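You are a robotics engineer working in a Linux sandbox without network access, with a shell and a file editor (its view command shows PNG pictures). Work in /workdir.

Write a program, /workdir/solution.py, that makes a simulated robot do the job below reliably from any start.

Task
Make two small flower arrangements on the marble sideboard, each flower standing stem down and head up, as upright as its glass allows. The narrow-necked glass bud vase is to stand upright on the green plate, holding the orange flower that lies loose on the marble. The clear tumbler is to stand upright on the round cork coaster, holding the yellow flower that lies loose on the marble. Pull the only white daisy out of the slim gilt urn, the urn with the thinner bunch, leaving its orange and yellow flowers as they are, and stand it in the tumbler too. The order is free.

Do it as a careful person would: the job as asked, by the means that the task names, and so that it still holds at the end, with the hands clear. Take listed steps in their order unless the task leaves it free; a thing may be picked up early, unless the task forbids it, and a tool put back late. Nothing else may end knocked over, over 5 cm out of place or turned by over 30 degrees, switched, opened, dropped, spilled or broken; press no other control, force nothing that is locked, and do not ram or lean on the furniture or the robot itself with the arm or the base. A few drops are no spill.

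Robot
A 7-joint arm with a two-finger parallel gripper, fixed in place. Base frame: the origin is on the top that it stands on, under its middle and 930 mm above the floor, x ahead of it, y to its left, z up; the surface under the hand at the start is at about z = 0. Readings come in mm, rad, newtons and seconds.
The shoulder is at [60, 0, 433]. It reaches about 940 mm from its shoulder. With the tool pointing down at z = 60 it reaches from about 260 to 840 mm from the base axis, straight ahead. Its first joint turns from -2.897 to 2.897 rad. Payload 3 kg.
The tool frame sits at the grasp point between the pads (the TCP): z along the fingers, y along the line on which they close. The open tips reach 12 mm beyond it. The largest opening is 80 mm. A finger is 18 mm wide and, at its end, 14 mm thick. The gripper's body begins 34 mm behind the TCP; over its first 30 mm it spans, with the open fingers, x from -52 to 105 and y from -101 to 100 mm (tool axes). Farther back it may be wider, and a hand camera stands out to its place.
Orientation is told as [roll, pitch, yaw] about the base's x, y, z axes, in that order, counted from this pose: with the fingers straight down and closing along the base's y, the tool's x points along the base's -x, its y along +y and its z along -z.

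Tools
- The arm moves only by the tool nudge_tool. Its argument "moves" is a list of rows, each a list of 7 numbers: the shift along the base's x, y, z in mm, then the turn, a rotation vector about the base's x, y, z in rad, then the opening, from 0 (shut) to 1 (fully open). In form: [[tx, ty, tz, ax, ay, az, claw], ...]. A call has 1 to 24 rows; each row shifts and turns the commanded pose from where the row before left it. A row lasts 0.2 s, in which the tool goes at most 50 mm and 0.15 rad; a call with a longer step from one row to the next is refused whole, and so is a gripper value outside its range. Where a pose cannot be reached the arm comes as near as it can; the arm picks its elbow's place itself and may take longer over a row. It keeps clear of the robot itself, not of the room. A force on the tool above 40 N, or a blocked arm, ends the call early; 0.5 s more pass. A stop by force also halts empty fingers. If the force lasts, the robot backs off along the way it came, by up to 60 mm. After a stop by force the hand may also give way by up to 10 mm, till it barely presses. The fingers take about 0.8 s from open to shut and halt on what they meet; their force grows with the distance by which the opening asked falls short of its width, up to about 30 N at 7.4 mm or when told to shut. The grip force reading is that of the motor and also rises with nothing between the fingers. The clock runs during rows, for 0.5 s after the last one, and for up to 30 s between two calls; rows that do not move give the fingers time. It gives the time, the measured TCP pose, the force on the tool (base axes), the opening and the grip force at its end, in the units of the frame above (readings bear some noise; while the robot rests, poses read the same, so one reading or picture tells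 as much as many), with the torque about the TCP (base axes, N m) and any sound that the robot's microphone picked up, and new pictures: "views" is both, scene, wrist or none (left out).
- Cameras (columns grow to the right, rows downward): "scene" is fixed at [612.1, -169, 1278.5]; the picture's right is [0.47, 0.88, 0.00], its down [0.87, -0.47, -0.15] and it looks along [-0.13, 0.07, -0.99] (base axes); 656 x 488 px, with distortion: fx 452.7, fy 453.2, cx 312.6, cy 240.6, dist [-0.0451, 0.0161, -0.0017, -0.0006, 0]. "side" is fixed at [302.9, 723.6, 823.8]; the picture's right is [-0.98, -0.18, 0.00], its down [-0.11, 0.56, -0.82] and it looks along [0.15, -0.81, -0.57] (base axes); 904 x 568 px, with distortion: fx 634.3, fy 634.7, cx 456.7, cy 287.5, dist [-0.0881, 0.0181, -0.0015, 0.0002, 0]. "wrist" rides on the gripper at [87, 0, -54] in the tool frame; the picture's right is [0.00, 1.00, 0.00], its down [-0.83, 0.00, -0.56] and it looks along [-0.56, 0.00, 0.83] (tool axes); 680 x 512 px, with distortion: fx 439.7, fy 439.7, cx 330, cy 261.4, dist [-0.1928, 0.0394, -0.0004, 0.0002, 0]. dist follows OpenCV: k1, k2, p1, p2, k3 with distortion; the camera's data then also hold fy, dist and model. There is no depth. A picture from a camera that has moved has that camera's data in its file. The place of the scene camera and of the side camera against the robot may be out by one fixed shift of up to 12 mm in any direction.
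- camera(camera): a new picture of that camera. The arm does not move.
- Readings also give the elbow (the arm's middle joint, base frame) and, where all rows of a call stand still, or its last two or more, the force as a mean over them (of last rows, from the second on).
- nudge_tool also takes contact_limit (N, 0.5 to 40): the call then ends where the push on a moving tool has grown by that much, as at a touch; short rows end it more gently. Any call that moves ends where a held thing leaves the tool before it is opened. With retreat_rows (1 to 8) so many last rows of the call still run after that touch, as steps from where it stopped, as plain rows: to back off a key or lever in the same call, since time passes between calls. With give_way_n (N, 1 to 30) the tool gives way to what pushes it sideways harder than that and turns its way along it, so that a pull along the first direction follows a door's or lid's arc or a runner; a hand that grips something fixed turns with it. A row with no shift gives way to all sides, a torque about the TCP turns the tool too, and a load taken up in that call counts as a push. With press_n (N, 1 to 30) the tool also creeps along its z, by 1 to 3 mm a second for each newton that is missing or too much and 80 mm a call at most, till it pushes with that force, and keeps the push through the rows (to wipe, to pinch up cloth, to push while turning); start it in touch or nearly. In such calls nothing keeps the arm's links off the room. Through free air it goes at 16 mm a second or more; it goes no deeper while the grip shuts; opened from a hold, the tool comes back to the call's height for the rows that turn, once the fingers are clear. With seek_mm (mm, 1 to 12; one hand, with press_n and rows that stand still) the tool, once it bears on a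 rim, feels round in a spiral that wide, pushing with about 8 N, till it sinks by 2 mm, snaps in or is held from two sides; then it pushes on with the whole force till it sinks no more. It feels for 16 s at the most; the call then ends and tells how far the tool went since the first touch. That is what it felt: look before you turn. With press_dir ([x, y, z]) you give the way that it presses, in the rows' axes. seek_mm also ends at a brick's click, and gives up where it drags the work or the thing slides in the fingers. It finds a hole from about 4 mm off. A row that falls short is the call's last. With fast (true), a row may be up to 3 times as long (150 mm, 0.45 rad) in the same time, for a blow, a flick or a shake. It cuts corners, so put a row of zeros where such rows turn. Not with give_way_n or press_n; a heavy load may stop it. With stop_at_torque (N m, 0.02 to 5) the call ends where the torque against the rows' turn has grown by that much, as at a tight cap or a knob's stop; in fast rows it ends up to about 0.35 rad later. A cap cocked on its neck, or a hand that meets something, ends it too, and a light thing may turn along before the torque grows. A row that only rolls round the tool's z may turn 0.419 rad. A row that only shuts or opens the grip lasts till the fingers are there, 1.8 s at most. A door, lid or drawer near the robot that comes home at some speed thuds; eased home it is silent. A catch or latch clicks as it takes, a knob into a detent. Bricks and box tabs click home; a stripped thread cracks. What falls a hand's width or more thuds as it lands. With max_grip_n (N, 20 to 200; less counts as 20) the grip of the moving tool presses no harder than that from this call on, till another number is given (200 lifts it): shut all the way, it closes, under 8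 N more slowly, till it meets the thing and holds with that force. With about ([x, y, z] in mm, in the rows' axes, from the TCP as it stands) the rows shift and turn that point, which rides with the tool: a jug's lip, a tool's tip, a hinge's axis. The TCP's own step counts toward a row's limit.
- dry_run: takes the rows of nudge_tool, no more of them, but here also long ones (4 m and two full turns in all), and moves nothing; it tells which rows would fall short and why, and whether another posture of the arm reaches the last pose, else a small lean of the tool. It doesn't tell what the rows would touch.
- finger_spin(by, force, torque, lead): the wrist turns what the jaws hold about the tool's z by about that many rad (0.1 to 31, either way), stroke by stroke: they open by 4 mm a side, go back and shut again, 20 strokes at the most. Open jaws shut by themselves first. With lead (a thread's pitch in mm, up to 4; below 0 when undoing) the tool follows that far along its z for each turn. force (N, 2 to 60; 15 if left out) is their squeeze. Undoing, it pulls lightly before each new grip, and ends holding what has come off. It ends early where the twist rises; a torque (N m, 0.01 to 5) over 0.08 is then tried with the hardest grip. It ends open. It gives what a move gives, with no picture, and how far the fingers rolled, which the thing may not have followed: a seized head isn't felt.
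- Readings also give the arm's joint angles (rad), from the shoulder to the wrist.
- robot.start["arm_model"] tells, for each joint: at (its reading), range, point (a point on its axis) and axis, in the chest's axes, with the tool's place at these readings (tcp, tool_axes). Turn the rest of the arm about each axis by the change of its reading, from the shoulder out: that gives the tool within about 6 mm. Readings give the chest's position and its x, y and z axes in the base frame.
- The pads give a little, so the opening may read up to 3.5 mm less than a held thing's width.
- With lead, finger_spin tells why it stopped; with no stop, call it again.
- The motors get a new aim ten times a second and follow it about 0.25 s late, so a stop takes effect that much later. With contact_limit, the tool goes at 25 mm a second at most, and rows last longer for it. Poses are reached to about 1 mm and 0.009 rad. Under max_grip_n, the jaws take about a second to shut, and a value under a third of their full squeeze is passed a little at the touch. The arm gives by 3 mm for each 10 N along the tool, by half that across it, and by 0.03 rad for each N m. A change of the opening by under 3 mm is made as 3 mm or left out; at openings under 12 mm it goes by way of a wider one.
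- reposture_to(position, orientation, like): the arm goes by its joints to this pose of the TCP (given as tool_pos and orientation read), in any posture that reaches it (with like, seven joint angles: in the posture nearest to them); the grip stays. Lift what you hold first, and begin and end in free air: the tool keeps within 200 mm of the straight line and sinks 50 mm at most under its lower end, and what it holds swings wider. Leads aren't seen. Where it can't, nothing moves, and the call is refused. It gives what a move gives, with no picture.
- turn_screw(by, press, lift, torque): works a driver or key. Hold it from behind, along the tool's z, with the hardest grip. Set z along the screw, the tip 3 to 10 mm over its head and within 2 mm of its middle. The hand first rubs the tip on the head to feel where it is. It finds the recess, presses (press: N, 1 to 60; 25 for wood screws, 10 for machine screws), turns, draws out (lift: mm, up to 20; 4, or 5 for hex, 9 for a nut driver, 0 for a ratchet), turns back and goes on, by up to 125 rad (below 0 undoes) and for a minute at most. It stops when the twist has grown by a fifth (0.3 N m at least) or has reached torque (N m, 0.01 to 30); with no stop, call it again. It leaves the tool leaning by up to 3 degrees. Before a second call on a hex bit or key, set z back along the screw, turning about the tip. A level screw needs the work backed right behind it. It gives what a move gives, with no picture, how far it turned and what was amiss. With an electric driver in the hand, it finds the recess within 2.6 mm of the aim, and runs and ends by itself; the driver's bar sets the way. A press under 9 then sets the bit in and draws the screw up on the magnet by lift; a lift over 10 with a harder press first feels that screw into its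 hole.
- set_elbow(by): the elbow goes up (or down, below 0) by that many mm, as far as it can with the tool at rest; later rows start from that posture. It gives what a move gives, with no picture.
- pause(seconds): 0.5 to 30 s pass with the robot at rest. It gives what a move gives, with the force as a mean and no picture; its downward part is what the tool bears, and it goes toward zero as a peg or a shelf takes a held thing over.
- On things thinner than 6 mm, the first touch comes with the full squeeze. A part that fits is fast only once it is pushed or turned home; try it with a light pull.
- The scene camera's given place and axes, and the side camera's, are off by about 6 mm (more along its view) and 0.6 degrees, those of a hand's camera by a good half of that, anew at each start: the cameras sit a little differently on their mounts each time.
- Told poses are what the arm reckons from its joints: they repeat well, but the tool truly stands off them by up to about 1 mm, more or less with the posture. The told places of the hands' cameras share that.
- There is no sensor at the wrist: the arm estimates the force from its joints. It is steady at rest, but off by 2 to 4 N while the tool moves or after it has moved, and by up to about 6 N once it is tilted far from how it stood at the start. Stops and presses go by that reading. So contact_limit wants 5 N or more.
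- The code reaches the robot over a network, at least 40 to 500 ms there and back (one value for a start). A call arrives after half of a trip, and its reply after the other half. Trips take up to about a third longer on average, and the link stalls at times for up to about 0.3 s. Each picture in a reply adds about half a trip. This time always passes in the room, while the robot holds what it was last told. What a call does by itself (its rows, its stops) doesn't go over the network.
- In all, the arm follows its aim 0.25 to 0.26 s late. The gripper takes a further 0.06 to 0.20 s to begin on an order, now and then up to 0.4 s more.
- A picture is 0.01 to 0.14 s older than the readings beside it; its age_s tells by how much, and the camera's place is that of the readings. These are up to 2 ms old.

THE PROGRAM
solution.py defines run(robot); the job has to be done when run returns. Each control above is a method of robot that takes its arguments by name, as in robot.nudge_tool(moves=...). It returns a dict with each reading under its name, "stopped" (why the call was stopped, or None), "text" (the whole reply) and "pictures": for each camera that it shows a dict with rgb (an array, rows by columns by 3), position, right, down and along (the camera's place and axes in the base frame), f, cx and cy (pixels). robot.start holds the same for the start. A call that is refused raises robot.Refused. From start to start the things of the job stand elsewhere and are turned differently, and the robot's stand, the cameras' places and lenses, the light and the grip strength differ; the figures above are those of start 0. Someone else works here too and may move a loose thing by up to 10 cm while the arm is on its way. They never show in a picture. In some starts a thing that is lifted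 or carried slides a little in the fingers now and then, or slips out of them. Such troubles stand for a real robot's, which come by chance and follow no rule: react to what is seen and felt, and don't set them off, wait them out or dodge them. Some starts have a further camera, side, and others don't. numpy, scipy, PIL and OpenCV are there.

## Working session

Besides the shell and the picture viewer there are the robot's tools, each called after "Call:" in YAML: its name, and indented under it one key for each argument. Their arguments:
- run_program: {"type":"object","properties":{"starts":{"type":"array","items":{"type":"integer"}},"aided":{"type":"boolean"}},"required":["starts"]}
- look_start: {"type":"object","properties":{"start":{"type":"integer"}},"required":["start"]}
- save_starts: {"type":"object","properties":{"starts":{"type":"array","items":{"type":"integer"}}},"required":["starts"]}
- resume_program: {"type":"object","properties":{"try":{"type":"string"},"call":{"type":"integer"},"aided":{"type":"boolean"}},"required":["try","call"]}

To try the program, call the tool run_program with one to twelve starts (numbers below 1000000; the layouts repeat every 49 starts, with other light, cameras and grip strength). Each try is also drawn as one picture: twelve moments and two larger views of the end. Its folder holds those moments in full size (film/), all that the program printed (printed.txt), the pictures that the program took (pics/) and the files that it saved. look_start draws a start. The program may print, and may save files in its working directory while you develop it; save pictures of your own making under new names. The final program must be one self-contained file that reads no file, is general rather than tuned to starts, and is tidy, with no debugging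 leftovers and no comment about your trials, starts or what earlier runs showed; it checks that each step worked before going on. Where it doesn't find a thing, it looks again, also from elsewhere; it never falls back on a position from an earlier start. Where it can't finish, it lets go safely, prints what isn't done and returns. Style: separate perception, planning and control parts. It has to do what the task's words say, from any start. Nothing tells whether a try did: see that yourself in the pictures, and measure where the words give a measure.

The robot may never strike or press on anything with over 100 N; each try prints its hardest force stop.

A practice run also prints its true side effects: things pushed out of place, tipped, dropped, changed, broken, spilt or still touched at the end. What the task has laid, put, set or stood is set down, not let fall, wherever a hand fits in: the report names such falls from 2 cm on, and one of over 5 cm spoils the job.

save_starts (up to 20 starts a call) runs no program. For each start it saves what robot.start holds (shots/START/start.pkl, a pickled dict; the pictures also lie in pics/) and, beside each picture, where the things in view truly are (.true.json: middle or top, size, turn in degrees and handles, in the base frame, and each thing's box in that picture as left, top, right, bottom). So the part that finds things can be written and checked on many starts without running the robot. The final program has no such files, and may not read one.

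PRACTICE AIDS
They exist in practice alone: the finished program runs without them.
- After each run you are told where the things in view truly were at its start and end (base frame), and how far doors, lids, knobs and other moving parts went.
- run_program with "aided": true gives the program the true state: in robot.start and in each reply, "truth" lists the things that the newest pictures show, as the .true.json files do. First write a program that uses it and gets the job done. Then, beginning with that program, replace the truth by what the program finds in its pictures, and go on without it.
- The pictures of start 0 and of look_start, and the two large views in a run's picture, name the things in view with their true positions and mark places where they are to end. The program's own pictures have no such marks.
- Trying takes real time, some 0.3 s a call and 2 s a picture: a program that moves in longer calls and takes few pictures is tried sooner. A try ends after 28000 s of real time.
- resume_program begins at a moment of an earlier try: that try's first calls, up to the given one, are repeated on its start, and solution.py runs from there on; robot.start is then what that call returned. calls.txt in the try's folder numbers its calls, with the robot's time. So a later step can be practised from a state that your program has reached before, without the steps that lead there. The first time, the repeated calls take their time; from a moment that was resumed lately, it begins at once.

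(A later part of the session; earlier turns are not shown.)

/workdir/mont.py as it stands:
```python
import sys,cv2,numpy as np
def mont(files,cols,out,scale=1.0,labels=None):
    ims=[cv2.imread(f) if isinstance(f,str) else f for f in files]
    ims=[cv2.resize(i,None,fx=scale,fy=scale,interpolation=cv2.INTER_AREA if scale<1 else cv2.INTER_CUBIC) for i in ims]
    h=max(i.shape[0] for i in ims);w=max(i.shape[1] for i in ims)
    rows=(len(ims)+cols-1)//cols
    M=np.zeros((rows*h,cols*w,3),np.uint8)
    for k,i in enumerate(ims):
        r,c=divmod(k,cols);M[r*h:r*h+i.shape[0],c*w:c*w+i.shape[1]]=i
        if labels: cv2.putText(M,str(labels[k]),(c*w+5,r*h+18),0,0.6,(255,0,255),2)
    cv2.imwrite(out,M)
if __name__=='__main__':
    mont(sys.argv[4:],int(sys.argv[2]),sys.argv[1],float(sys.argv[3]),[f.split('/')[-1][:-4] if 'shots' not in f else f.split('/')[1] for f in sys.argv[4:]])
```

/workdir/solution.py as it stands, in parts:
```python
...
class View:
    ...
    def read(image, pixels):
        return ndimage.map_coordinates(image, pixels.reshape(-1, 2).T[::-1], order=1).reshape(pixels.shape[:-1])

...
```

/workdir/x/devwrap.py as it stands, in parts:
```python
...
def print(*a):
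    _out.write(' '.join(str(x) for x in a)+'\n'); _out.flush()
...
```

Call:
run_program:
  starts: [1024,1025,1026,1027,1028,1029,1030,1031,1032,1033,1034,1035]

```text
start 1024: the program ran to its end; ended at 405 s after 203 calls; force stops 0; side effects: none; picture: runs/080_start1024/film.png
truly, at the start (base frame, mm): spare silk marigold middle [328.0, -351.0, 13.0], turned 135.0 degrees; bud vase top [211.0, -520.0, 12.0], turned -10.0 degrees; bud vase middle [211.0, -520.0, 75.0], turned -10.0 degrees; side plate top [473.0, -453.0, 6.0], turned -14.0 degrees; tumbler middle [586.0, -651.0, 46.0], turned 145.0 degrees; coaster top [329.0, -665.0, 6.0], turned 123.0 degrees; silk daisy middle [3.0, -335.0, 319.0], turned 135.0 degrees; tumbler top [586.0, -651.0, 12.0], turned 145.0 degrees; spare silk marigold middle [243.0, -266.0, 13.0], turned 135.0 degrees; silk marigold middle [83.0, -402.0, 288.0], turned 135.0 degrees; silk marigold middle [43.0, -456.0, 282.0], turned 135.0 degrees; silk marigold middle [92.0, -364.0, 289.0], turned 135.0 degrees; silk marigold middle [-1.0, -469.0, 285.0], turned 135.0 degrees; silk marigold middle [-56.0, -449.0, 288.0], turned 135.0 degrees; silk marigold middle [65.0, -434.0, 251.0], turned 135.0 degrees; silk marigold middle [95.0, -401.0, 251.0], turned 135.0 degrees
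truly, at the end (base frame, mm): spare silk marigold middle [469.0, -452.0, 133.0], turned -48.0 degrees; bud vase top [471.0, -454.0, 18.0], turned -9.0 degrees; bud vase middle [471.0, -454.0, 81.0], turned -9.0 degrees; side plate top [473.0, -453.0, 6.0], turned -14.0 degrees; tumbler middle [332.0, -661.0, 52.0], turned 122.0 degrees; coaster top [330.0, -664.0, 6.0], turned 123.0 degrees; silk daisy middle [255.0, -658.0, 104.0], turned -135.0 degrees; tumbler top [332.0, -661.0, 18.0], turned 122.0 degrees; spare silk marigold middle [330.0, -625.0, 132.0], turned -3.0 degrees; silk marigold middle [92.0, -364.0, 289.0], turned 135.0 degrees; silk marigold middle [51.0, -303.0, 278.0], turned 135.0 degrees; silk marigold middle [83.0, -402.0, 288.0], turned 135.0 degrees; silk marigold middle [-26.0, -303.0, 287.0], turned 135.0 degrees; silk marigold middle [69.0, -322.0, 251.0], turned 135.0 degrees; silk marigold middle [43.0, -456.0, 282.0], turned 135.0 degrees
truly, parts that move: crystal drop turns from -50 (shut) to 50 (open) degrees: 0 at the start, 0 to 0 on the way, 0 at the end; drawer key turns from 0 (shut) to 90 (open) degrees: -0 at the start, -0 to -0 on the way, -0 at the end; silver drawer ring turns from 0 (shut) to 120 (open) degrees: 0 at the start, 0 to 0 on the way, 0 at the end; silver drawer slides from 0 (shut) to 400 (open) mm: 0 at the start, 0 to 0 on the way, 0 at the end
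Both arrangements are made.

start 1025: the program ran to its end; ended at 511 s after 220 calls; force stops 0; side effects: none; picture: runs/080_start1025/film.png
truly, at the start (base frame, mm): spare silk marigold middle [480.0, -16.0, 13.0], turned 180.0 degrees; bud vase top [497.0, -192.0, 12.0], turned 118.0 degrees; bud vase middle [497.0, -192.0, 75.0], turned 118.0 degrees; side plate top [833.0, 71.0, 6.0], turned -93.0 degrees; tumbler middle [895.0, -219.0, 46.0], turned -48.0 degrees; coaster top [664.0, -183.0, 6.0], turned 90.0 degrees; silk daisy middle [238.0, -235.0, 319.0], turned -180.0 degrees; tumbler top [895.0, -219.0, 12.0], turned -48.0 degrees; spare silk marigold middle [360.0, -16.0, 13.0], turned 180.0 degrees; silk marigold middle [323.0, -192.0, 289.0], turned -180.0 degrees; silk marigold middle [343.0, -226.0, 288.0], turned 180.0 degrees; silk marigold middle [250.0, -178.0, 278.0], turned 180.0 degrees; silk marigold middle [353.0, -293.0, 282.0], turned -180.0 degrees; silk marigold middle [350.0, -216.0, 251.0], turned 180.0 degrees; silk marigold middle [276.0, -180.0, 251.0], turned 180.0 degrees; silk marigold middle [331.0, -332.0, 285.0], turned 180.0 degrees
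truly, at the end (base frame, mm): spare silk marigold middle [836.0, 69.0, 133.0], turned 52.0 degrees; bud vase top [833.0, 70.0, 18.0], turned 167.0 degrees; bud vase middle [833.0, 70.0, 81.0], turned 167.0 degrees; side plate top [833.0, 71.0, 6.0], turned -93.0 degrees; tumbler middle [666.0, -178.0, 52.0], turned -96.0 degrees; coaster top [664.0, -183.0, 6.0], turned 90.0 degrees; silk daisy middle [591.0, -158.0, 103.0], turned -147.0 degrees; tumbler top [666.0, -178.0, 18.0], turned -96.0 degrees; spare silk marigold middle [666.0, -143.0, 132.0], turned 2.0 degrees; silk marigold middle [323.0, -192.0, 289.0], turned -180.0 degrees; silk marigold middle [250.0, -178.0, 278.0], turned 180.0 degrees; silk marigold middle [343.0, -226.0, 288.0], turned 180.0 degrees; silk marigold middle [195.0, -233.0, 287.0], turned -180.0 degrees; silk marigold middle [276.0, -180.0, 251.0], turned 180.0 degrees; silk marigold middle [353.0, -293.0, 282.0], turned -180.0 degrees
truly, parts that move: crystal drop turns from -50 (shut) to 50 (open) degrees: 0 at the start, 0 to 0 on the way, 0 at the end; silver drawer slides from 0 (shut) to 400 (open) mm: 0 at the start, 0 to 0 on the way, 0 at the end; drawer key turns from 0 (shut) to 90 (open) degrees: -0 at the start, -0 to -0 on the way, -0 at the end; silver drawer ring turns from 0 (shut) to 120 (open) degrees: 0 at the start, 0 to 0 on the way, 0 at the end; candle drawer ring turns from 0 (shut) to 120 (open) degrees: 0 at the start, 0 to 0 on the way, 0 at the end
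Both arrangements are made.

start 1026: the program ran to its end; ended at 498 s after 214 calls; force stops 0; side effects: none; picture: runs/080_start1026/film.png
truly, at the start (base frame, mm): spare silk marigold middle [328.0, -351.0, 13.0], turned 135.0 degrees; bud vase top [188.0, -519.0, 12.0], turned 40.0 degrees; bud vase middle [188.0, -519.0, 75.0], turned 40.0 degrees; side plate top [519.0, -450.0, 6.0], turned -48.0 degrees; tumbler middle [510.0, -726.0, 46.0], turned 178.0 degrees; coaster top [354.0, -612.0, 6.0], turned -129.0 degrees; silk daisy middle [3.0, -335.0, 319.0], turned 135.0 degrees; tumbler top [510.0, -726.0, 12.0], turned 178.0 degrees; spare silk marigold middle [243.0, -266.0, 13.0], turned 135.0 degrees; silk marigold middle [92.0, -364.0, 289.0], turned 135.0 degrees; silk marigold middle [51.0, -303.0, 278.0], turned 135.0 degrees
truly, at the end (base frame, mm): spare silk marigold middle [519.0, -452.0, 133.0], turned -47.0 degrees; bud vase top [517.0, -451.0, 18.0], turned 40.0 degrees; bud vase middle [517.0, -451.0, 81.0], turned 40.0 degrees; side plate top [519.0, -450.0, 6.0], turned -48.0 degrees; tumbler middle [352.0, -609.0, 52.0], turned 154.0 degrees; coaster top [353.0, -610.0, 6.0], turned -129.0 degrees; silk daisy middle [276.0, -624.0, 104.0], turned -125.0 degrees; tumbler top [352.0, -609.0, 18.0], turned 154.0 degrees; spare silk marigold middle [350.0, -573.0, 132.0], turned -2.0 degrees; silk marigold middle [92.0, -364.0, 289.0], turned 135.0 degrees; silk marigold middle [51.0, -303.0, 278.0], turned 135.0 degrees; silk marigold middle [83.0, -402.0, 288.0], turned 135.0 degrees; silk marigold middle [-26.0, -303.0, 287.0], turned 135.0 degrees; silk marigold middle [69.0, -322.0, 251.0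], turned 135.0 degrees; silk marigold middle [43.0, -456.0, 282.0], turned 135.0 degrees
truly, parts that move: crystal drop turns from -50 (shut) to 50 (open) degrees: 0 at the start, 0 to 0 on the way, 0 at the end; silver drawer slides from 0 (shut) to 400 (open) mm: 0 at the start, 0 to 0 on the way, 0 at the end; drawer key turns from 0 (shut) to 90 (open) degrees: -0 at the start, -0 to -0 on the way, -0 at the end; silver drawer ring turns from 0 (shut) to 120 (open) degrees: 0 at the start, 0 to 0 on the way, 0 at the end
Both arrangements are made.

start 1027: the program ran to its end; ended at 416 s after 206 calls; force stops 0; side effects: none; picture: runs/080_start1027/film.png
truly, at the start (base frame, mm): spare silk marigold middle [350.0, 328.0, 13.0], turned -135.0 degrees; bud vase top [492.0, 205.0, 12.0], turned -118.0 degrees; bud vase middle [492.0, 205.0, 75.0], turned -118.0 degrees; side plate top [605.0, 635.0, 6.0], turned 152.0 degrees; tumbler middle [781.0, 482.0, 46.0], turned -111.0 degrees; coaster top [509.0, 352.0, 6.0], turned 146.0 degrees; silk daisy middle [335.0, 3.0, 319.0], turned -135.0 degrees; tumbler top [781.0, 482.0, 12.0], turned -111.0 degrees; spare silk marigold middle [266.0, 243.0, 13.0], turned -135.0 degrees; silk marigold middle [364.0, 93.0, 289.0], turned -135.0 degrees; silk marigold middle [402.0, 83.0, 288.0], turned -135.0 degrees; silk marigold middle [303.0, 51.0, 278.0], turned -135.0 degrees; silk marigold middle [401.0, 95.0, 251.0], turned -135.0 degrees; silk marigold middle [322.0, 69.0, 251.0], turned -135.0 degrees; silk marigold middle [456.0, 43.0, 282.0], turned -135.0 degrees; silk marigold middle [434.0, 65.0, 251.0], turned -135.0 degrees
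truly, at the end (base frame, mm): spare silk marigold middle [604.0, 632.0, 133.0], turned 88.0 degrees; bud vase top [606.0, 633.0, 18.0], turned -37.0 degrees; bud vase middle [606.0, 633.0, 81.0], turned -37.0 degrees; side plate top [605.0, 635.0, 6.0], turned 152.0 degrees; tumbler middle [505.0, 353.0, 52.0], turned -134.0 degrees; coaster top [509.0, 352.0, 6.0], turned 146.0 degrees; silk daisy middle [559.0, 299.0, 104.0], turned 2.0 degrees; tumbler top [505.0, 353.0, 18.0], turned -134.0 degrees; spare silk marigold middle [469.0, 352.0, 132.0], turned 80.0 degrees; silk marigold middle [364.0, 93.0, 289.0], turned -135.0 degrees; silk marigold middle [303.0, 51.0, 278.0], turned -135.0 degrees; silk marigold middle [402.0, 83.0, 288.0], turned -135.0 degrees; silk marigold middle [303.0, -26.0, 287.0], turned -135.0 degrees; silk marigold middle [322.0, 69.0, 251.0], turned -135.0 degrees; silk marigold middle [456.0, 43.0, 282.0], turned -135.0 degrees
truly, parts that move: silver drawer slides from 0 (shut) to 400 (open) mm: 0 at the start, 0 to 0 on the way, 0 at the end; silver drawer ring turns from 0 (shut) to 120 (open) degrees: 0 at the start, 0 to 0 on the way, 0 at the end; drawer key turns from 0 (shut) to 90 (open) degrees: -0 at the start, -0 to -0 on the way, -0 at the end
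Both arrangements are made.

start 1028: the program ran to its end; ended at 437 s after 224 calls; force stops 0; side effects: none; picture: runs/080_start1028/film.png
truly, at the start (base frame, mm): spare silk marigold middle [350.0, 328.0, 13.0], turned -135.0 degrees; bud vase top [458.0, 180.0, 12.0], turned -74.0 degrees; bud vase middle [458.0, 180.0, 75.0], turned -74.0 degrees; side plate top [569.0, 637.0, 6.0], turned 66.0 degrees; tumbler middle [752.0, 516.0, 46.0], turned -5.0 degrees; coaster top [615.0, 362.0, 6.0], turned -69.0 degrees; silk daisy middle [335.0, 3.0, 319.0], turned -135.0 degrees; tumbler top [752.0, 516.0, 12.0], turned -5.0 degrees; spare silk marigold middle [266.0, 243.0, 13.0], turned -135.0 degrees; silk marigold middle [364.0, 93.0, 289.0], turned -135.0 degrees; silk marigold middle [402.0, 83.0, 288.0], turned -135.0 degrees; silk marigold middle [456.0, 43.0, 282.0], turned -135.0 degrees; silk marigold middle [303.0, 51.0, 278.0], turned -135.0 degrees; silk marigold middle [401.0, 95.0, 251.0], turned -135.0 degrees; silk marigold middle [469.0, -1.0, 285.0], turned -135.0 degrees; silk marigold middle [434.0, 65.0, 251.0], turned -135.0 degrees
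truly, at the end (base frame, mm): spare silk marigold middle [573.0, 635.0, 133.0], turned 96.0 degrees; bud vase top [571.0, 633.0, 18.0], turned -154.0 degrees; bud vase middle [571.0, 633.0, 81.0], turned -154.0 degrees; side plate top [569.0, 637.0, 6.0], turned 66.0 degrees; tumbler middle [607.0, 371.0, 52.0], turned -49.0 degrees; coaster top [615.0, 363.0, 6.0], turned -69.0 degrees; silk daisy middle [626.0, 296.0, 103.0], turned -28.0 degrees; tumbler top [607.0, 371.0, 18.0], turned -49.0 degrees; spare silk marigold middle [575.0, 387.0, 132.0], turned 49.0 degrees; silk marigold middle [364.0, 93.0, 289.0], turned -135.0 degrees; silk marigold middle [303.0, 51.0, 278.0], turned -135.0 degrees; silk marigold middle [402.0, 83.0, 288.0], turned -135.0 degrees; silk marigold middle [303.0, -26.0, 287.0], turned -135.0 degrees; silk marigold middle [322.0, 69.0, 251.0], turned -135.0 degrees; silk marigold middle [456.0, 43.0, 282.0], turned -135.0 degrees
truly, parts that move: silver drawer slides from 0 (shut) to 400 (open) mm: 0 at the start, 0 to 0 on the way, 0 at the end; drawer key turns from 0 (shut) to 90 (open) degrees: -0 at the start, -0 to -0 on the way, -0 at the end; silver drawer ring turns from 0 (shut) to 120 (open) degrees: 0 at the start, 0 to 0 on the way, 0 at the end
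Both arrangements are made.

start 1029: the program ran to its end; ended at 410 s after 227 calls; force stops 0; side effects: none; picture: runs/080_start1029/film.png
truly, at the start (base frame, mm): spare silk marigold middle [480.0, 34.0, 13.0], turned 180.0 degrees; bud vase top [465.0, -167.0, 12.0], turned -162.0 degrees; bud vase middle [465.0, -167.0, 75.0], turned -162.0 degrees; side plate top [643.0, 84.0, 6.0], turned -171.0 degrees; tumbler middle [896.0, -172.0, 46.0], turned -65.0 degrees; coaster top [660.0, -156.0, 6.0], turned -75.0 degrees; silk daisy middle [238.0, -185.0, 319.0], turned -180.0 degrees; tumbler top [896.0, -172.0, 12.0], turned -65.0 degrees; spare silk marigold middle [360.0, 34.0, 13.0], turned 180.0 degrees; silk marigold middle [343.0, -176.0, 288.0], turned 180.0 degrees; silk marigold middle [323.0, -142.0, 289.0], turned -180.0 degrees; silk marigold middle [353.0, -243.0, 282.0], turned -180.0 degrees; silk marigold middle [331.0, -282.0, 285.0], turned 180.0 degrees; silk marigold middle [250.0, -128.0, 278.0], turned 180.0 degrees; silk marigold middle [350.0, -166.0, 251.0], turned 180.0 degrees; silk marigold middle [353.0, -211.0, 251.0], turned -180.0 degrees
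truly, at the end (base frame, mm): spare silk marigold middle [642.0, 82.0, 133.0], turned 31.0 degrees; bud vase top [644.0, 82.0, 18.0], turned -158.0 degrees; bud vase middle [644.0, 82.0, 81.0], turned -158.0 degrees; side plate top [643.0, 84.0, 6.0], turned -171.0 degrees; tumbler middle [658.0, -154.0, 52.0], turned -92.0 degrees; coaster top [660.0, -156.0, 6.0], turned -75.0 degrees; silk daisy middle [637.0, -228.0, 104.0], turned -59.0 degrees; tumbler top [658.0, -154.0, 18.0], turned -92.0 degrees; spare silk marigold middle [631.0, -130.0, 133.0], turned 48.0 degrees; silk marigold middle [323.0, -142.0, 289.0], turned -180.0 degrees; silk marigold middle [343.0, -176.0, 288.0], turned 180.0 degrees; silk marigold middle [250.0, -128.0, 278.0], turned 180.0 degrees; silk marigold middle [195.0, -183.0, 287.0], turned -180.0 degrees; silk marigold middle [353.0, -243.0, 282.0], turned -180.0 degrees; silk marigold middle [276.0, -130.0, 251.0], turned 180.0 degrees; silk marigold middle [331.0, -282.0, 285.0], turned 180.0 degrees
truly, parts that move: silver drawer slides from 0 (shut) to 400 (open) mm: 0 at the start, 0 to 0 on the way, 0 at the end; drawer key turns from 0 (shut) to 90 (open) degrees: -0 at the start, -0 to -0 on the way, -0 at the end; silver drawer ring turns from 0 (shut) to 120 (open) degrees: 0 at the start, 0 to 0 on the way, 0 at the end
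Both arrangements are made.

start 1030: the program ran to its end; ended at 371 s after 208 calls; force stops 0; side effects: none; picture: runs/080_start1030/film.png
truly, at the start (base frame, mm): spare silk marigold middle [480.0, -16.0, 13.0], turned 180.0 degrees; bud vase top [487.0, -188.0, 12.0], turned 88.0 degrees; bud vase middle [487.0, -188.0, 75.0], turned 88.0 degrees; side plate top [712.0, -17.0, 6.0], turned 103.0 degrees; tumbler middle [902.0, -102.0, 46.0], turned -102.0 degrees; coaster top [691.0, -234.0, 6.0], turned 20.0 degrees; silk daisy middle [238.0, -235.0, 319.0], turned -180.0 degrees; tumbler top [902.0, -102.0, 12.0], turned -102.0 degrees; spare silk marigold middle [360.0, -16.0, 13.0], turned 180.0 degrees; silk marigold middle [343.0, -226.0, 288.0], turned 180.0 degrees; silk marigold middle [323.0, -192.0, 289.0], turned -180.0 degrees; silk marigold middle [353.0, -292.0, 282.0], turned -180.0 degrees; silk marigold middle [350.0, -216.0, 251.0], turned 180.0 degrees; silk marigold middle [353.0, -261.0, 251.0], turned -180.0 degrees; silk marigold middle [331.0, -332.0, 285.0], turned 180.0 degrees; silk marigold middle [250.0, -178.0, 278.0], turned 180.0 degrees
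truly, at the end (base frame, mm): spare silk marigold middle [714.0, -20.0, 133.0], turned 47.0 degrees; bud vase top [712.0, -19.0, 18.0], turned 88.0 degrees; bud vase middle [712.0, -19.0, 81.0], turned 88.0 degrees; side plate top [712.0, -17.0, 6.0], turned 103.0 degrees; tumbler middle [688.0, -233.0, 52.0], turned -151.0 degrees; coaster top [690.0, -233.0, 6.0], turned 20.0 degrees; silk daisy middle [634.0, -288.0, 104.0], turned -89.0 degrees; tumbler top [688.0, -233.0, 18.0], turned -151.0 degrees; spare silk marigold middle [663.0, -208.0, 132.0], turned 44.0 degrees; silk marigold middle [323.0, -192.0, 289.0], turned -180.0 degrees; silk marigold middle [250.0, -178.0, 278.0], turned 180.0 degrees; silk marigold middle [343.0, -226.0, 288.0], turned 180.0 degrees; silk marigold middle [196.0, -233.0, 287.0], turned -180.0 degrees; silk marigold middle [276.0, -179.0, 251.0], turned -180.0 degrees; silk marigold middle [353.0, -292.0, 282.0], turned -180.0 degrees
truly, parts that move: silver drawer slides from 0 (shut) to 400 (open) mm: 0 at the start, 0 to 0 on the way, 0 at the end; drawer key turns from 0 (shut) to 90 (open) degrees: -0 at the start, -0 to -0 on the way, -0 at the end; silver drawer ring turns from 0 (shut) to 120 (open) degrees: 0 at the start, 0 to 0 on the way, 0 at the end
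Both arrangements are made.

start 1031: the program ran to its end; ended at 386 s after 200 calls; force stops 0; side effects: none; picture: runs/080_start1031/film.png
truly, at the start (base frame, mm): spare silk marigold middle [364.0, -315.0, 13.0], turned 135.0 degrees; bud vase middle [245.0, -445.0, 75.0], turned 155.0 degrees; side plate top [588.0, -462.0, 6.0], turned 44.0 degrees; tumbler middle [509.0, -668.0, 46.0], turned -55.0 degrees; coaster top [366.0, -622.0, 6.0], turned 179.0 degrees; silk daisy middle [38.0, -299.0, 319.0], turned 135.0 degrees; tumbler top [509.0, -668.0, 12.0], turned -55.0 degrees; spare silk marigold middle [279.0, -230.0, 13.0], turned 135.0 degrees; silk marigold middle [118.0, -367.0, 288.0], turned 135.0 degrees; silk marigold middle [78.0, -421.0, 282.0], turned 135.0 degrees; silk marigold middle [128.0, -329.0, 289.0], turned 135.0 degrees; silk marigold middle [35.0, -434.0, 285.0], turned 135.0 degrees; silk marigold middle [101.0, -398.0, 251.0], turned 135.0 degrees; silk marigold middle [130.0, -365.0, 251.0], turned 135.0 degrees; silk marigold middle [56.0, -437.0, 254.0], turned 135.0 degrees; silk marigold middle [-21.0, -413.0, 288.0], turned 135.0 degrees
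truly, at the end (base frame, mm): spare silk marigold middle [584.0, -464.0, 133.0], turned 3.0 degrees; bud vase top [585.0, -462.0, 18.0], turned 180.0 degrees; bud vase middle [585.0, -462.0, 81.0], turned 180.0 degrees; side plate top [588.0, -462.0, 6.0], turned 44.0 degrees; tumbler middle [368.0, -617.0, 52.0], turned -51.0 degrees; coaster top [367.0, -622.0, 6.0], turned 179.0 degrees; silk daisy middle [293.0, -598.0, 104.0], turned -147.0 degrees; tumbler top [368.0, -617.0, 18.0], turned -51.0 degrees; spare silk marigold middle [377.0, -581.0, 132.0], turned -17.0 degrees; silk marigold middle [128.0, -329.0, 289.0], turned 135.0 degrees; silk marigold middle [118.0, -367.0, 288.0], turned 135.0 degrees; silk marigold middle [87.0, -268.0, 278.0], turned 135.0 degrees; silk marigold middle [9.0, -267.0, 287.0], turned 135.0 degrees; silk marigold middle [78.0, -421.0, 282.0], turned 135.0 degrees; silk marigold middle [104.0, -287.0, 251.0], turned 135.0 degrees; silk marigold middle [35.0, -434.0, 285.0], turned 135.0 degrees
truly, parts that move: drawer key turns from 0 (shut) to 90 (open) degrees: -0 at the start, -0 to -0 on the way, -0 at the end; silver drawer ring turns from 0 (shut) to 120 (open) degrees: 0 at the start, 0 to 0 on the way, 0 at the end; candle drawer ring turns from 0 (shut) to 120 (open) degrees: 0 at the start, 0 to 0 on the way, 0 at the end
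Both arrangements are made.

start 1032: the program ran to its end; ended at 401 s after 215 calls; force stops 0; side effects: none; picture: runs/080_start1032/film.png
truly, at the start (base frame, mm): spare silk marigold middle [380.0, -16.0, 13.0], turned 180.0 degrees; bud vase top [331.0, -206.0, 12.0], turned 82.0 degrees; bud vase middle [331.0, -206.0, 75.0], turned 82.0 degrees; side plate top [704.0, 35.0, 6.0], turned -15.0 degrees; tumbler middle [846.0, -238.0, 46.0], turned 128.0 degrees; coaster top [474.0, -234.0, 6.0], turned -150.0 degrees; silk daisy middle [138.0, -235.0, 319.0], turned -180.0 degrees; tumbler top [846.0, -238.0, 12.0], turned 128.0 degrees; spare silk marigold middle [260.0, -16.0, 13.0], turned 180.0 degrees; silk marigold middle [177.0, -357.0, 288.0], turned 180.0 degrees; silk marigold middle [231.0, -332.0, 285.0], turned 180.0 degrees; silk marigold middle [253.0, -293.0, 282.0], turned -180.0 degrees; silk marigold middle [118.0, -334.0, 283.0], turned -180.0 degrees; silk marigold middle [243.0, -226.0, 288.0], turned 180.0 degrees; silk marigold middle [92.0, -302.0, 281.0], turned 180.0 degrees; silk marigold middle [223.0, -192.0, 289.0], turned -180.0 degrees
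truly, at the end (base frame, mm): spare silk marigold middle [707.0, 36.0, 133.0], turned 23.0 degrees; bud vase top [704.0, 36.0, 18.0], turned 133.0 degrees; bud vase middle [704.0, 36.0, 81.0], turned 133.0 degrees; side plate top [704.0, 35.0, 6.0], turned -15.0 degrees; tumbler middle [473.0, -227.0, 52.0], turned 50.0 degrees; coaster top [474.0, -234.0, 6.0], turned -150.0 degrees; silk daisy middle [526.0, -283.0, 104.0], turned 1.0 degrees; tumbler top [473.0, -227.0, 18.0], turned 50.0 degrees; spare silk marigold middle [483.0, -191.0, 132.0], turned -24.0 degrees; silk marigold middle [223.0, -192.0, 289.0], turned -180.0 degrees; silk marigold middle [243.0, -226.0, 288.0], turned 180.0 degrees; silk marigold middle [150.0, -178.0, 278.0], turned 180.0 degrees; silk marigold middle [253.0, -293.0, 282.0], turned -180.0 degrees
truly, parts that move: silver drawer slides from 0 (shut) to 400 (open) mm: 0 at the start, 0 to 0 on the way, 0 at the end; drawer key turns from 0 (shut) to 90 (open) degrees: -0 at the start, -0 to -0 on the way, -0 at the end; silver drawer ring turns from 0 (shut) to 120 (open) degrees: 0 at the start, 0 to 0 on the way, 0 at the end; candle drawer ring turns from 0 (shut) to 120 (open) degrees: 0 at the start, 0 to 0 on the way, 0 at the end
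Both arrangements are made.

start 1033: the program ran to its end; ended at 413 s after 225 calls; force stops 0; side effects: none; picture: runs/080_start1033/film.png
truly, at the start (base frame, mm): spare silk marigold middle [380.0, -16.0, 13.0], turned 180.0 degrees; bud vase middle [341.0, -200.0, 75.0], turned 145.0 degrees; side plate top [629.0, 14.0, 6.0], turned 80.0 degrees; tumbler middle [851.0, -24.0, 46.0], turned -92.0 degrees; coaster top [820.0, -184.0, 6.0], turned 4.0 degrees; silk daisy middle [138.0, -235.0, 319.0], turned -180.0 degrees; tumbler top [851.0, -24.0, 12.0], turned -92.0 degrees; spare silk marigold middle [260.0, -16.0, 13.0], turned 180.0 degrees; silk marigold middle [243.0, -226.0, 288.0], turned 180.0 degrees; silk marigold middle [253.0, -293.0, 282.0], turned -180.0 degrees; silk marigold middle [231.0, -332.0, 285.0], turned 180.0 degrees; silk marigold middle [223.0, -192.0, 289.0], turned -180.0 degrees; silk marigold middle [253.0, -261.0, 251.0], turned -180.0 degrees; silk marigold middle [250.0, -216.0, 251.0], turned 180.0 degrees; silk marigold middle [249.0, -319.0, 254.0], turned -180.0 degrees; silk marigold middle [177.0, -357.0, 288.0], turned 180.0 degrees
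truly, at the end (base frame, mm): spare silk marigold middle [631.0, 14.0, 133.0], turned 9.0 degrees; bud vase top [629.0, 15.0, 18.0], turned 65.0 degrees; bud vase middle [629.0, 15.0, 81.0], turned 65.0 degrees; side plate top [629.0, 14.0, 6.0], turned 80.0 degrees; tumbler middle [818.0, -183.0, 52.0], turned -92.0 degrees; coaster top [820.0, -184.0, 6.0], turned 4.0 degrees; silk daisy middle [758.0, -232.0, 104.0], turned -94.0 degrees; tumbler top [818.0, -183.0, 18.0], turned -92.0 degrees; spare silk marigold middle [782.0, -174.0, 132.0], turned 53.0 degrees; silk marigold middle [223.0, -192.0, 289.0], turned -180.0 degrees; silk marigold middle [243.0, -226.0, 288.0], turned 180.0 degrees; silk marigold middle [150.0, -178.0, 278.0], turned 180.0 degrees; silk marigold middle [253.0, -293.0, 282.0], turned -180.0 degrees
truly, parts that move: drawer key turns from 0 (shut) to 90 (open) degrees: -0 at the start, -0 to -0 on the way, -0 at the end; silver drawer ring turns from 0 (shut) to 120 (open) degrees: 0 at the start, 0 to 0 on the way, 0 at the end
Both arrangements are made.

start 1034: the program ran to its end; ended at 403 s after 204 calls; force stops 0; side effects: none; picture: runs/080_start1034/film.png
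truly, at the start (base frame, mm): spare silk marigold middle [328.0, -351.0, 13.0], turned 135.0 degrees; bud vase middle [182.0, -450.0, 75.0], turned 45.0 degrees; side plate top [508.0, -469.0, 6.0], turned -180.0 degrees; tumbler middle [473.0, -733.0, 46.0], turned -154.0 degrees; coaster top [281.0, -595.0, 6.0], turned 95.0 degrees; silk daisy middle [3.0, -335.0, 319.0], turned 135.0 degrees; tumbler top [473.0, -733.0, 12.0], turned -154.0 degrees; spare silk marigold middle [243.0, -266.0, 13.0], turned 135.0 degrees; silk marigold middle [83.0, -402.0, 288.0], turned 135.0 degrees; silk marigold middle [43.0, -456.0, 282.0], turned 135.0 degrees; silk marigold middle [92.0, -364.0, 289.0], turned 135.0 degrees; silk marigold middle [-1.0, -469.0, 285.0], turned 135.0 degrees; silk marigold middle [65.0, -434.0, 251.0], turned 135.0 degrees; silk marigold middle [-56.0, -449.0, 288.0], turned 135.0 degrees; silk marigold middle [95.0, -401.0, 251.0], turned 135.0 degrees; silk marigold middle [21.0, -472.0, 254.0], turned 135.0 degrees
truly, at the end (base frame, mm): spare silk marigold middle [508.0, -473.0, 133.0], turned 1.0 degrees; bud vase top [508.0, -470.0, 18.0], turned 20.0 degrees; bud vase middle [508.0, -470.0, 81.0], turned 20.0 degrees; side plate top [508.0, -469.0, 6.0], turned -180.0 degrees; tumbler middle [279.0, -595.0, 52.0], turned 151.0 degrees; coaster top [282.0, -595.0, 6.0], turned 95.0 degrees; silk daisy middle [293.0, -670.0, 103.0], turned -30.0 degrees; tumbler top [279.0, -594.0, 18.0], turned 151.0 degrees; spare silk marigold middle [297.0, -564.0, 133.0], turned -30.0 degrees; silk marigold middle [92.0, -364.0, 289.0], turned 135.0 degrees; silk marigold middle [51.0, -303.0, 278.0], turned 135.0 degrees; silk marigold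 middle [83.0, -402.0, 288.0], turned 135.0 degrees; silk marigold middle [-26.0, -303.0, 287.0], turned 135.0 degrees; silk marigold middle [69.0, -322.0, 251.0], turned 135.0 degrees; silk marigold middle [43.0, -456.0, 282.0], turned 135.0 degrees
truly, parts that move: silver drawer slides from 0 (shut) to 400 (open) mm: 0 at the start, 0 to 0 on the way, 0 at the end; drawer key turns from 0 (shut) to 90 (open) degrees: -0 at the start, -0 to -0 on the way, -0 at the end; silver drawer ring turns from 0 (shut) to 120 (open) degrees: 0 at the start, 0 to 0 on the way, 0 at the end
Both arrangements are made.

start 1035: the program ran to its end; ended at 405 s after 204 calls; force stops 0; side effects: none; picture: runs/080_start1035/film.png
truly, at the start (base frame, mm): spare silk marigold middle [480.0, 34.0, 13.0], turned 180.0 degrees; bud vase top [587.0, 76.0, 12.0], turned -27.0 degrees; bud vase middle [587.0, 76.0, 75.0], turned -27.0 degrees; side plate top [817.0, 95.0, 6.0], turned 100.0 degrees; tumbler middle [777.0, -186.0, 46.0], turned 105.0 degrees; coaster top [658.0, -102.0, 6.0], turned -99.0 degrees; silk daisy middle [238.0, -185.0, 319.0], turned -180.0 degrees; tumbler top [777.0, -186.0, 12.0], turned 105.0 degrees; spare silk marigold middle [360.0, 34.0, 13.0], turned 180.0 degrees; silk marigold middle [331.0, -282.0, 285.0], turned 180.0 degrees; silk marigold middle [353.0, -242.0, 282.0], turned -180.0 degrees; silk marigold middle [343.0, -176.0, 288.0], turned 180.0 degrees; silk marigold middle [278.0, -307.0, 288.0], turned 180.0 degrees; silk marigold middle [349.0, -269.0, 254.0], turned -180.0 degrees; silk marigold middle [323.0, -142.0, 289.0], turned -180.0 degrees; silk marigold middle [353.0, -211.0, 251.0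], turned -180.0 degrees
truly, at the end (base frame, mm): spare silk marigold middle [814.0, 94.0, 133.0], turned 57.0 degrees; bud vase top [816.0, 94.0, 18.0], turned -27.0 degrees; bud vase middle [816.0, 94.0, 81.0], turned -27.0 degrees; side plate top [817.0, 95.0, 6.0], turned 100.0 degrees; tumbler middle [655.0, -98.0, 52.0], turned 108.0 degrees; coaster top [658.0, -102.0, 6.0], turned -99.0 degrees; silk daisy middle [654.0, -175.0, 104.0], turned -43.0 degrees; tumbler top [655.0, -98.0, 18.0], turned 108.0 degrees; spare silk marigold middle [630.0, -71.0, 132.0], turned 44.0 degrees; silk marigold middle [323.0, -142.0, 289.0], turned -180.0 degrees; silk marigold middle [343.0, -176.0, 288.0], turned 180.0 degrees; silk marigold middle [250.0, -128.0, 278.0], turned 180.0 degrees; silk marigold middle [196.0, -183.0, 287.0], turned -180.0 degrees; silk marigold middle [353.0, -242.0, 282.0], turned -180.0 degrees; silk marigold middle [276.0, -129.0, 251.0], turned -180.0 degrees; silk marigold middle [331.0, -282.0, 285.0], turned 180.0 degrees
truly, parts that move: silver drawer slides from 0 (shut) to 400 (open) mm: 0 at the start, 0 to 0 on the way, 0 at the end; drawer key turns from 0 (shut) to 90 (open) degrees: -0 at the start, -0 to -0 on the way, -0 at the end; silver drawer ring turns from 0 (shut) to 120 (open) degrees: 0 at the start, 0 to 0 on the way, 0 at the end
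Both arrangements are made.
```

```bash
cd /workdir && cmp solution.py final_080.py && echo same; cat runs/080_*/printed.txt | sort | uniq -c; python3 - <<'E'
import glob
from mont import mont
fs=[sorted(glob.glob(d+'/film/*.png'))[-1] for d in sorted(glob.glob('runs/080_start*'))]
mont(fs,4,'m.png',0.5,[f.split('/')[1][9:] for f in fs])
from PIL import Image; print(Image.open('m.png').size)
E
```

```text
same
     12 Both arrangements are made.
(1280, 600)
```

View /workdir/m.png

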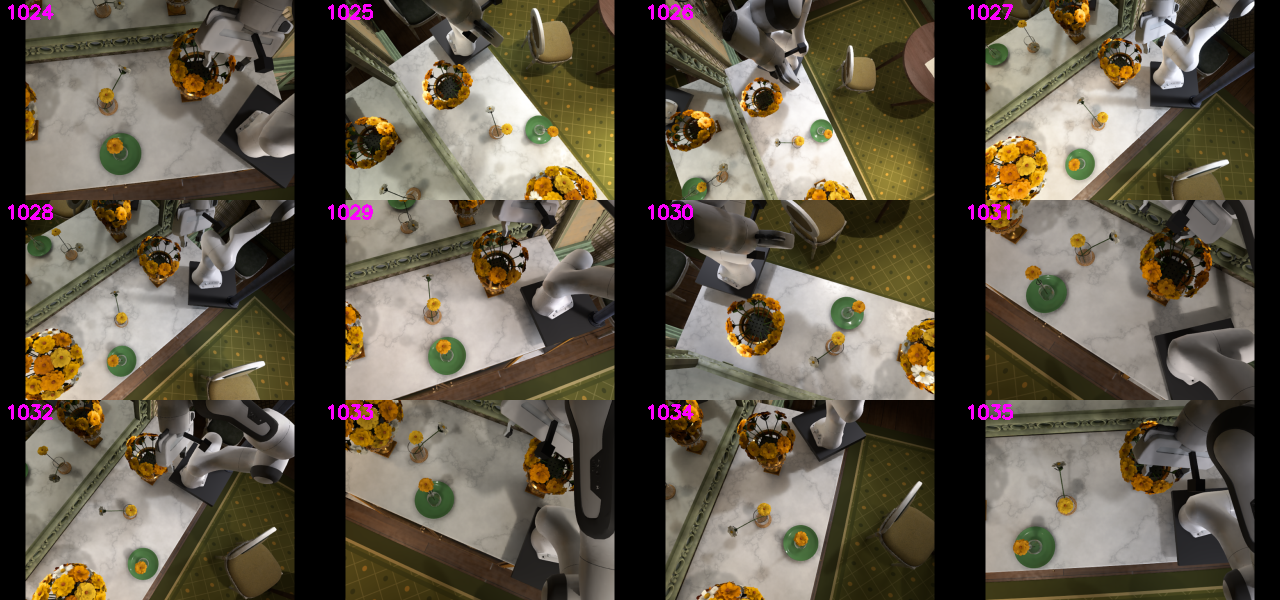

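```bash
cd /workdir && cmp solution.py final_080.py && echo same && python3 -c "import ast;ast.parse(open('solution.py').read());print('parses')" && wc -l solution.py && grep -nE "open\(|truth|pickle|np\.load|imread|imwrite" solution.py | head
```

```text
same
parses
2780 solution.py
```

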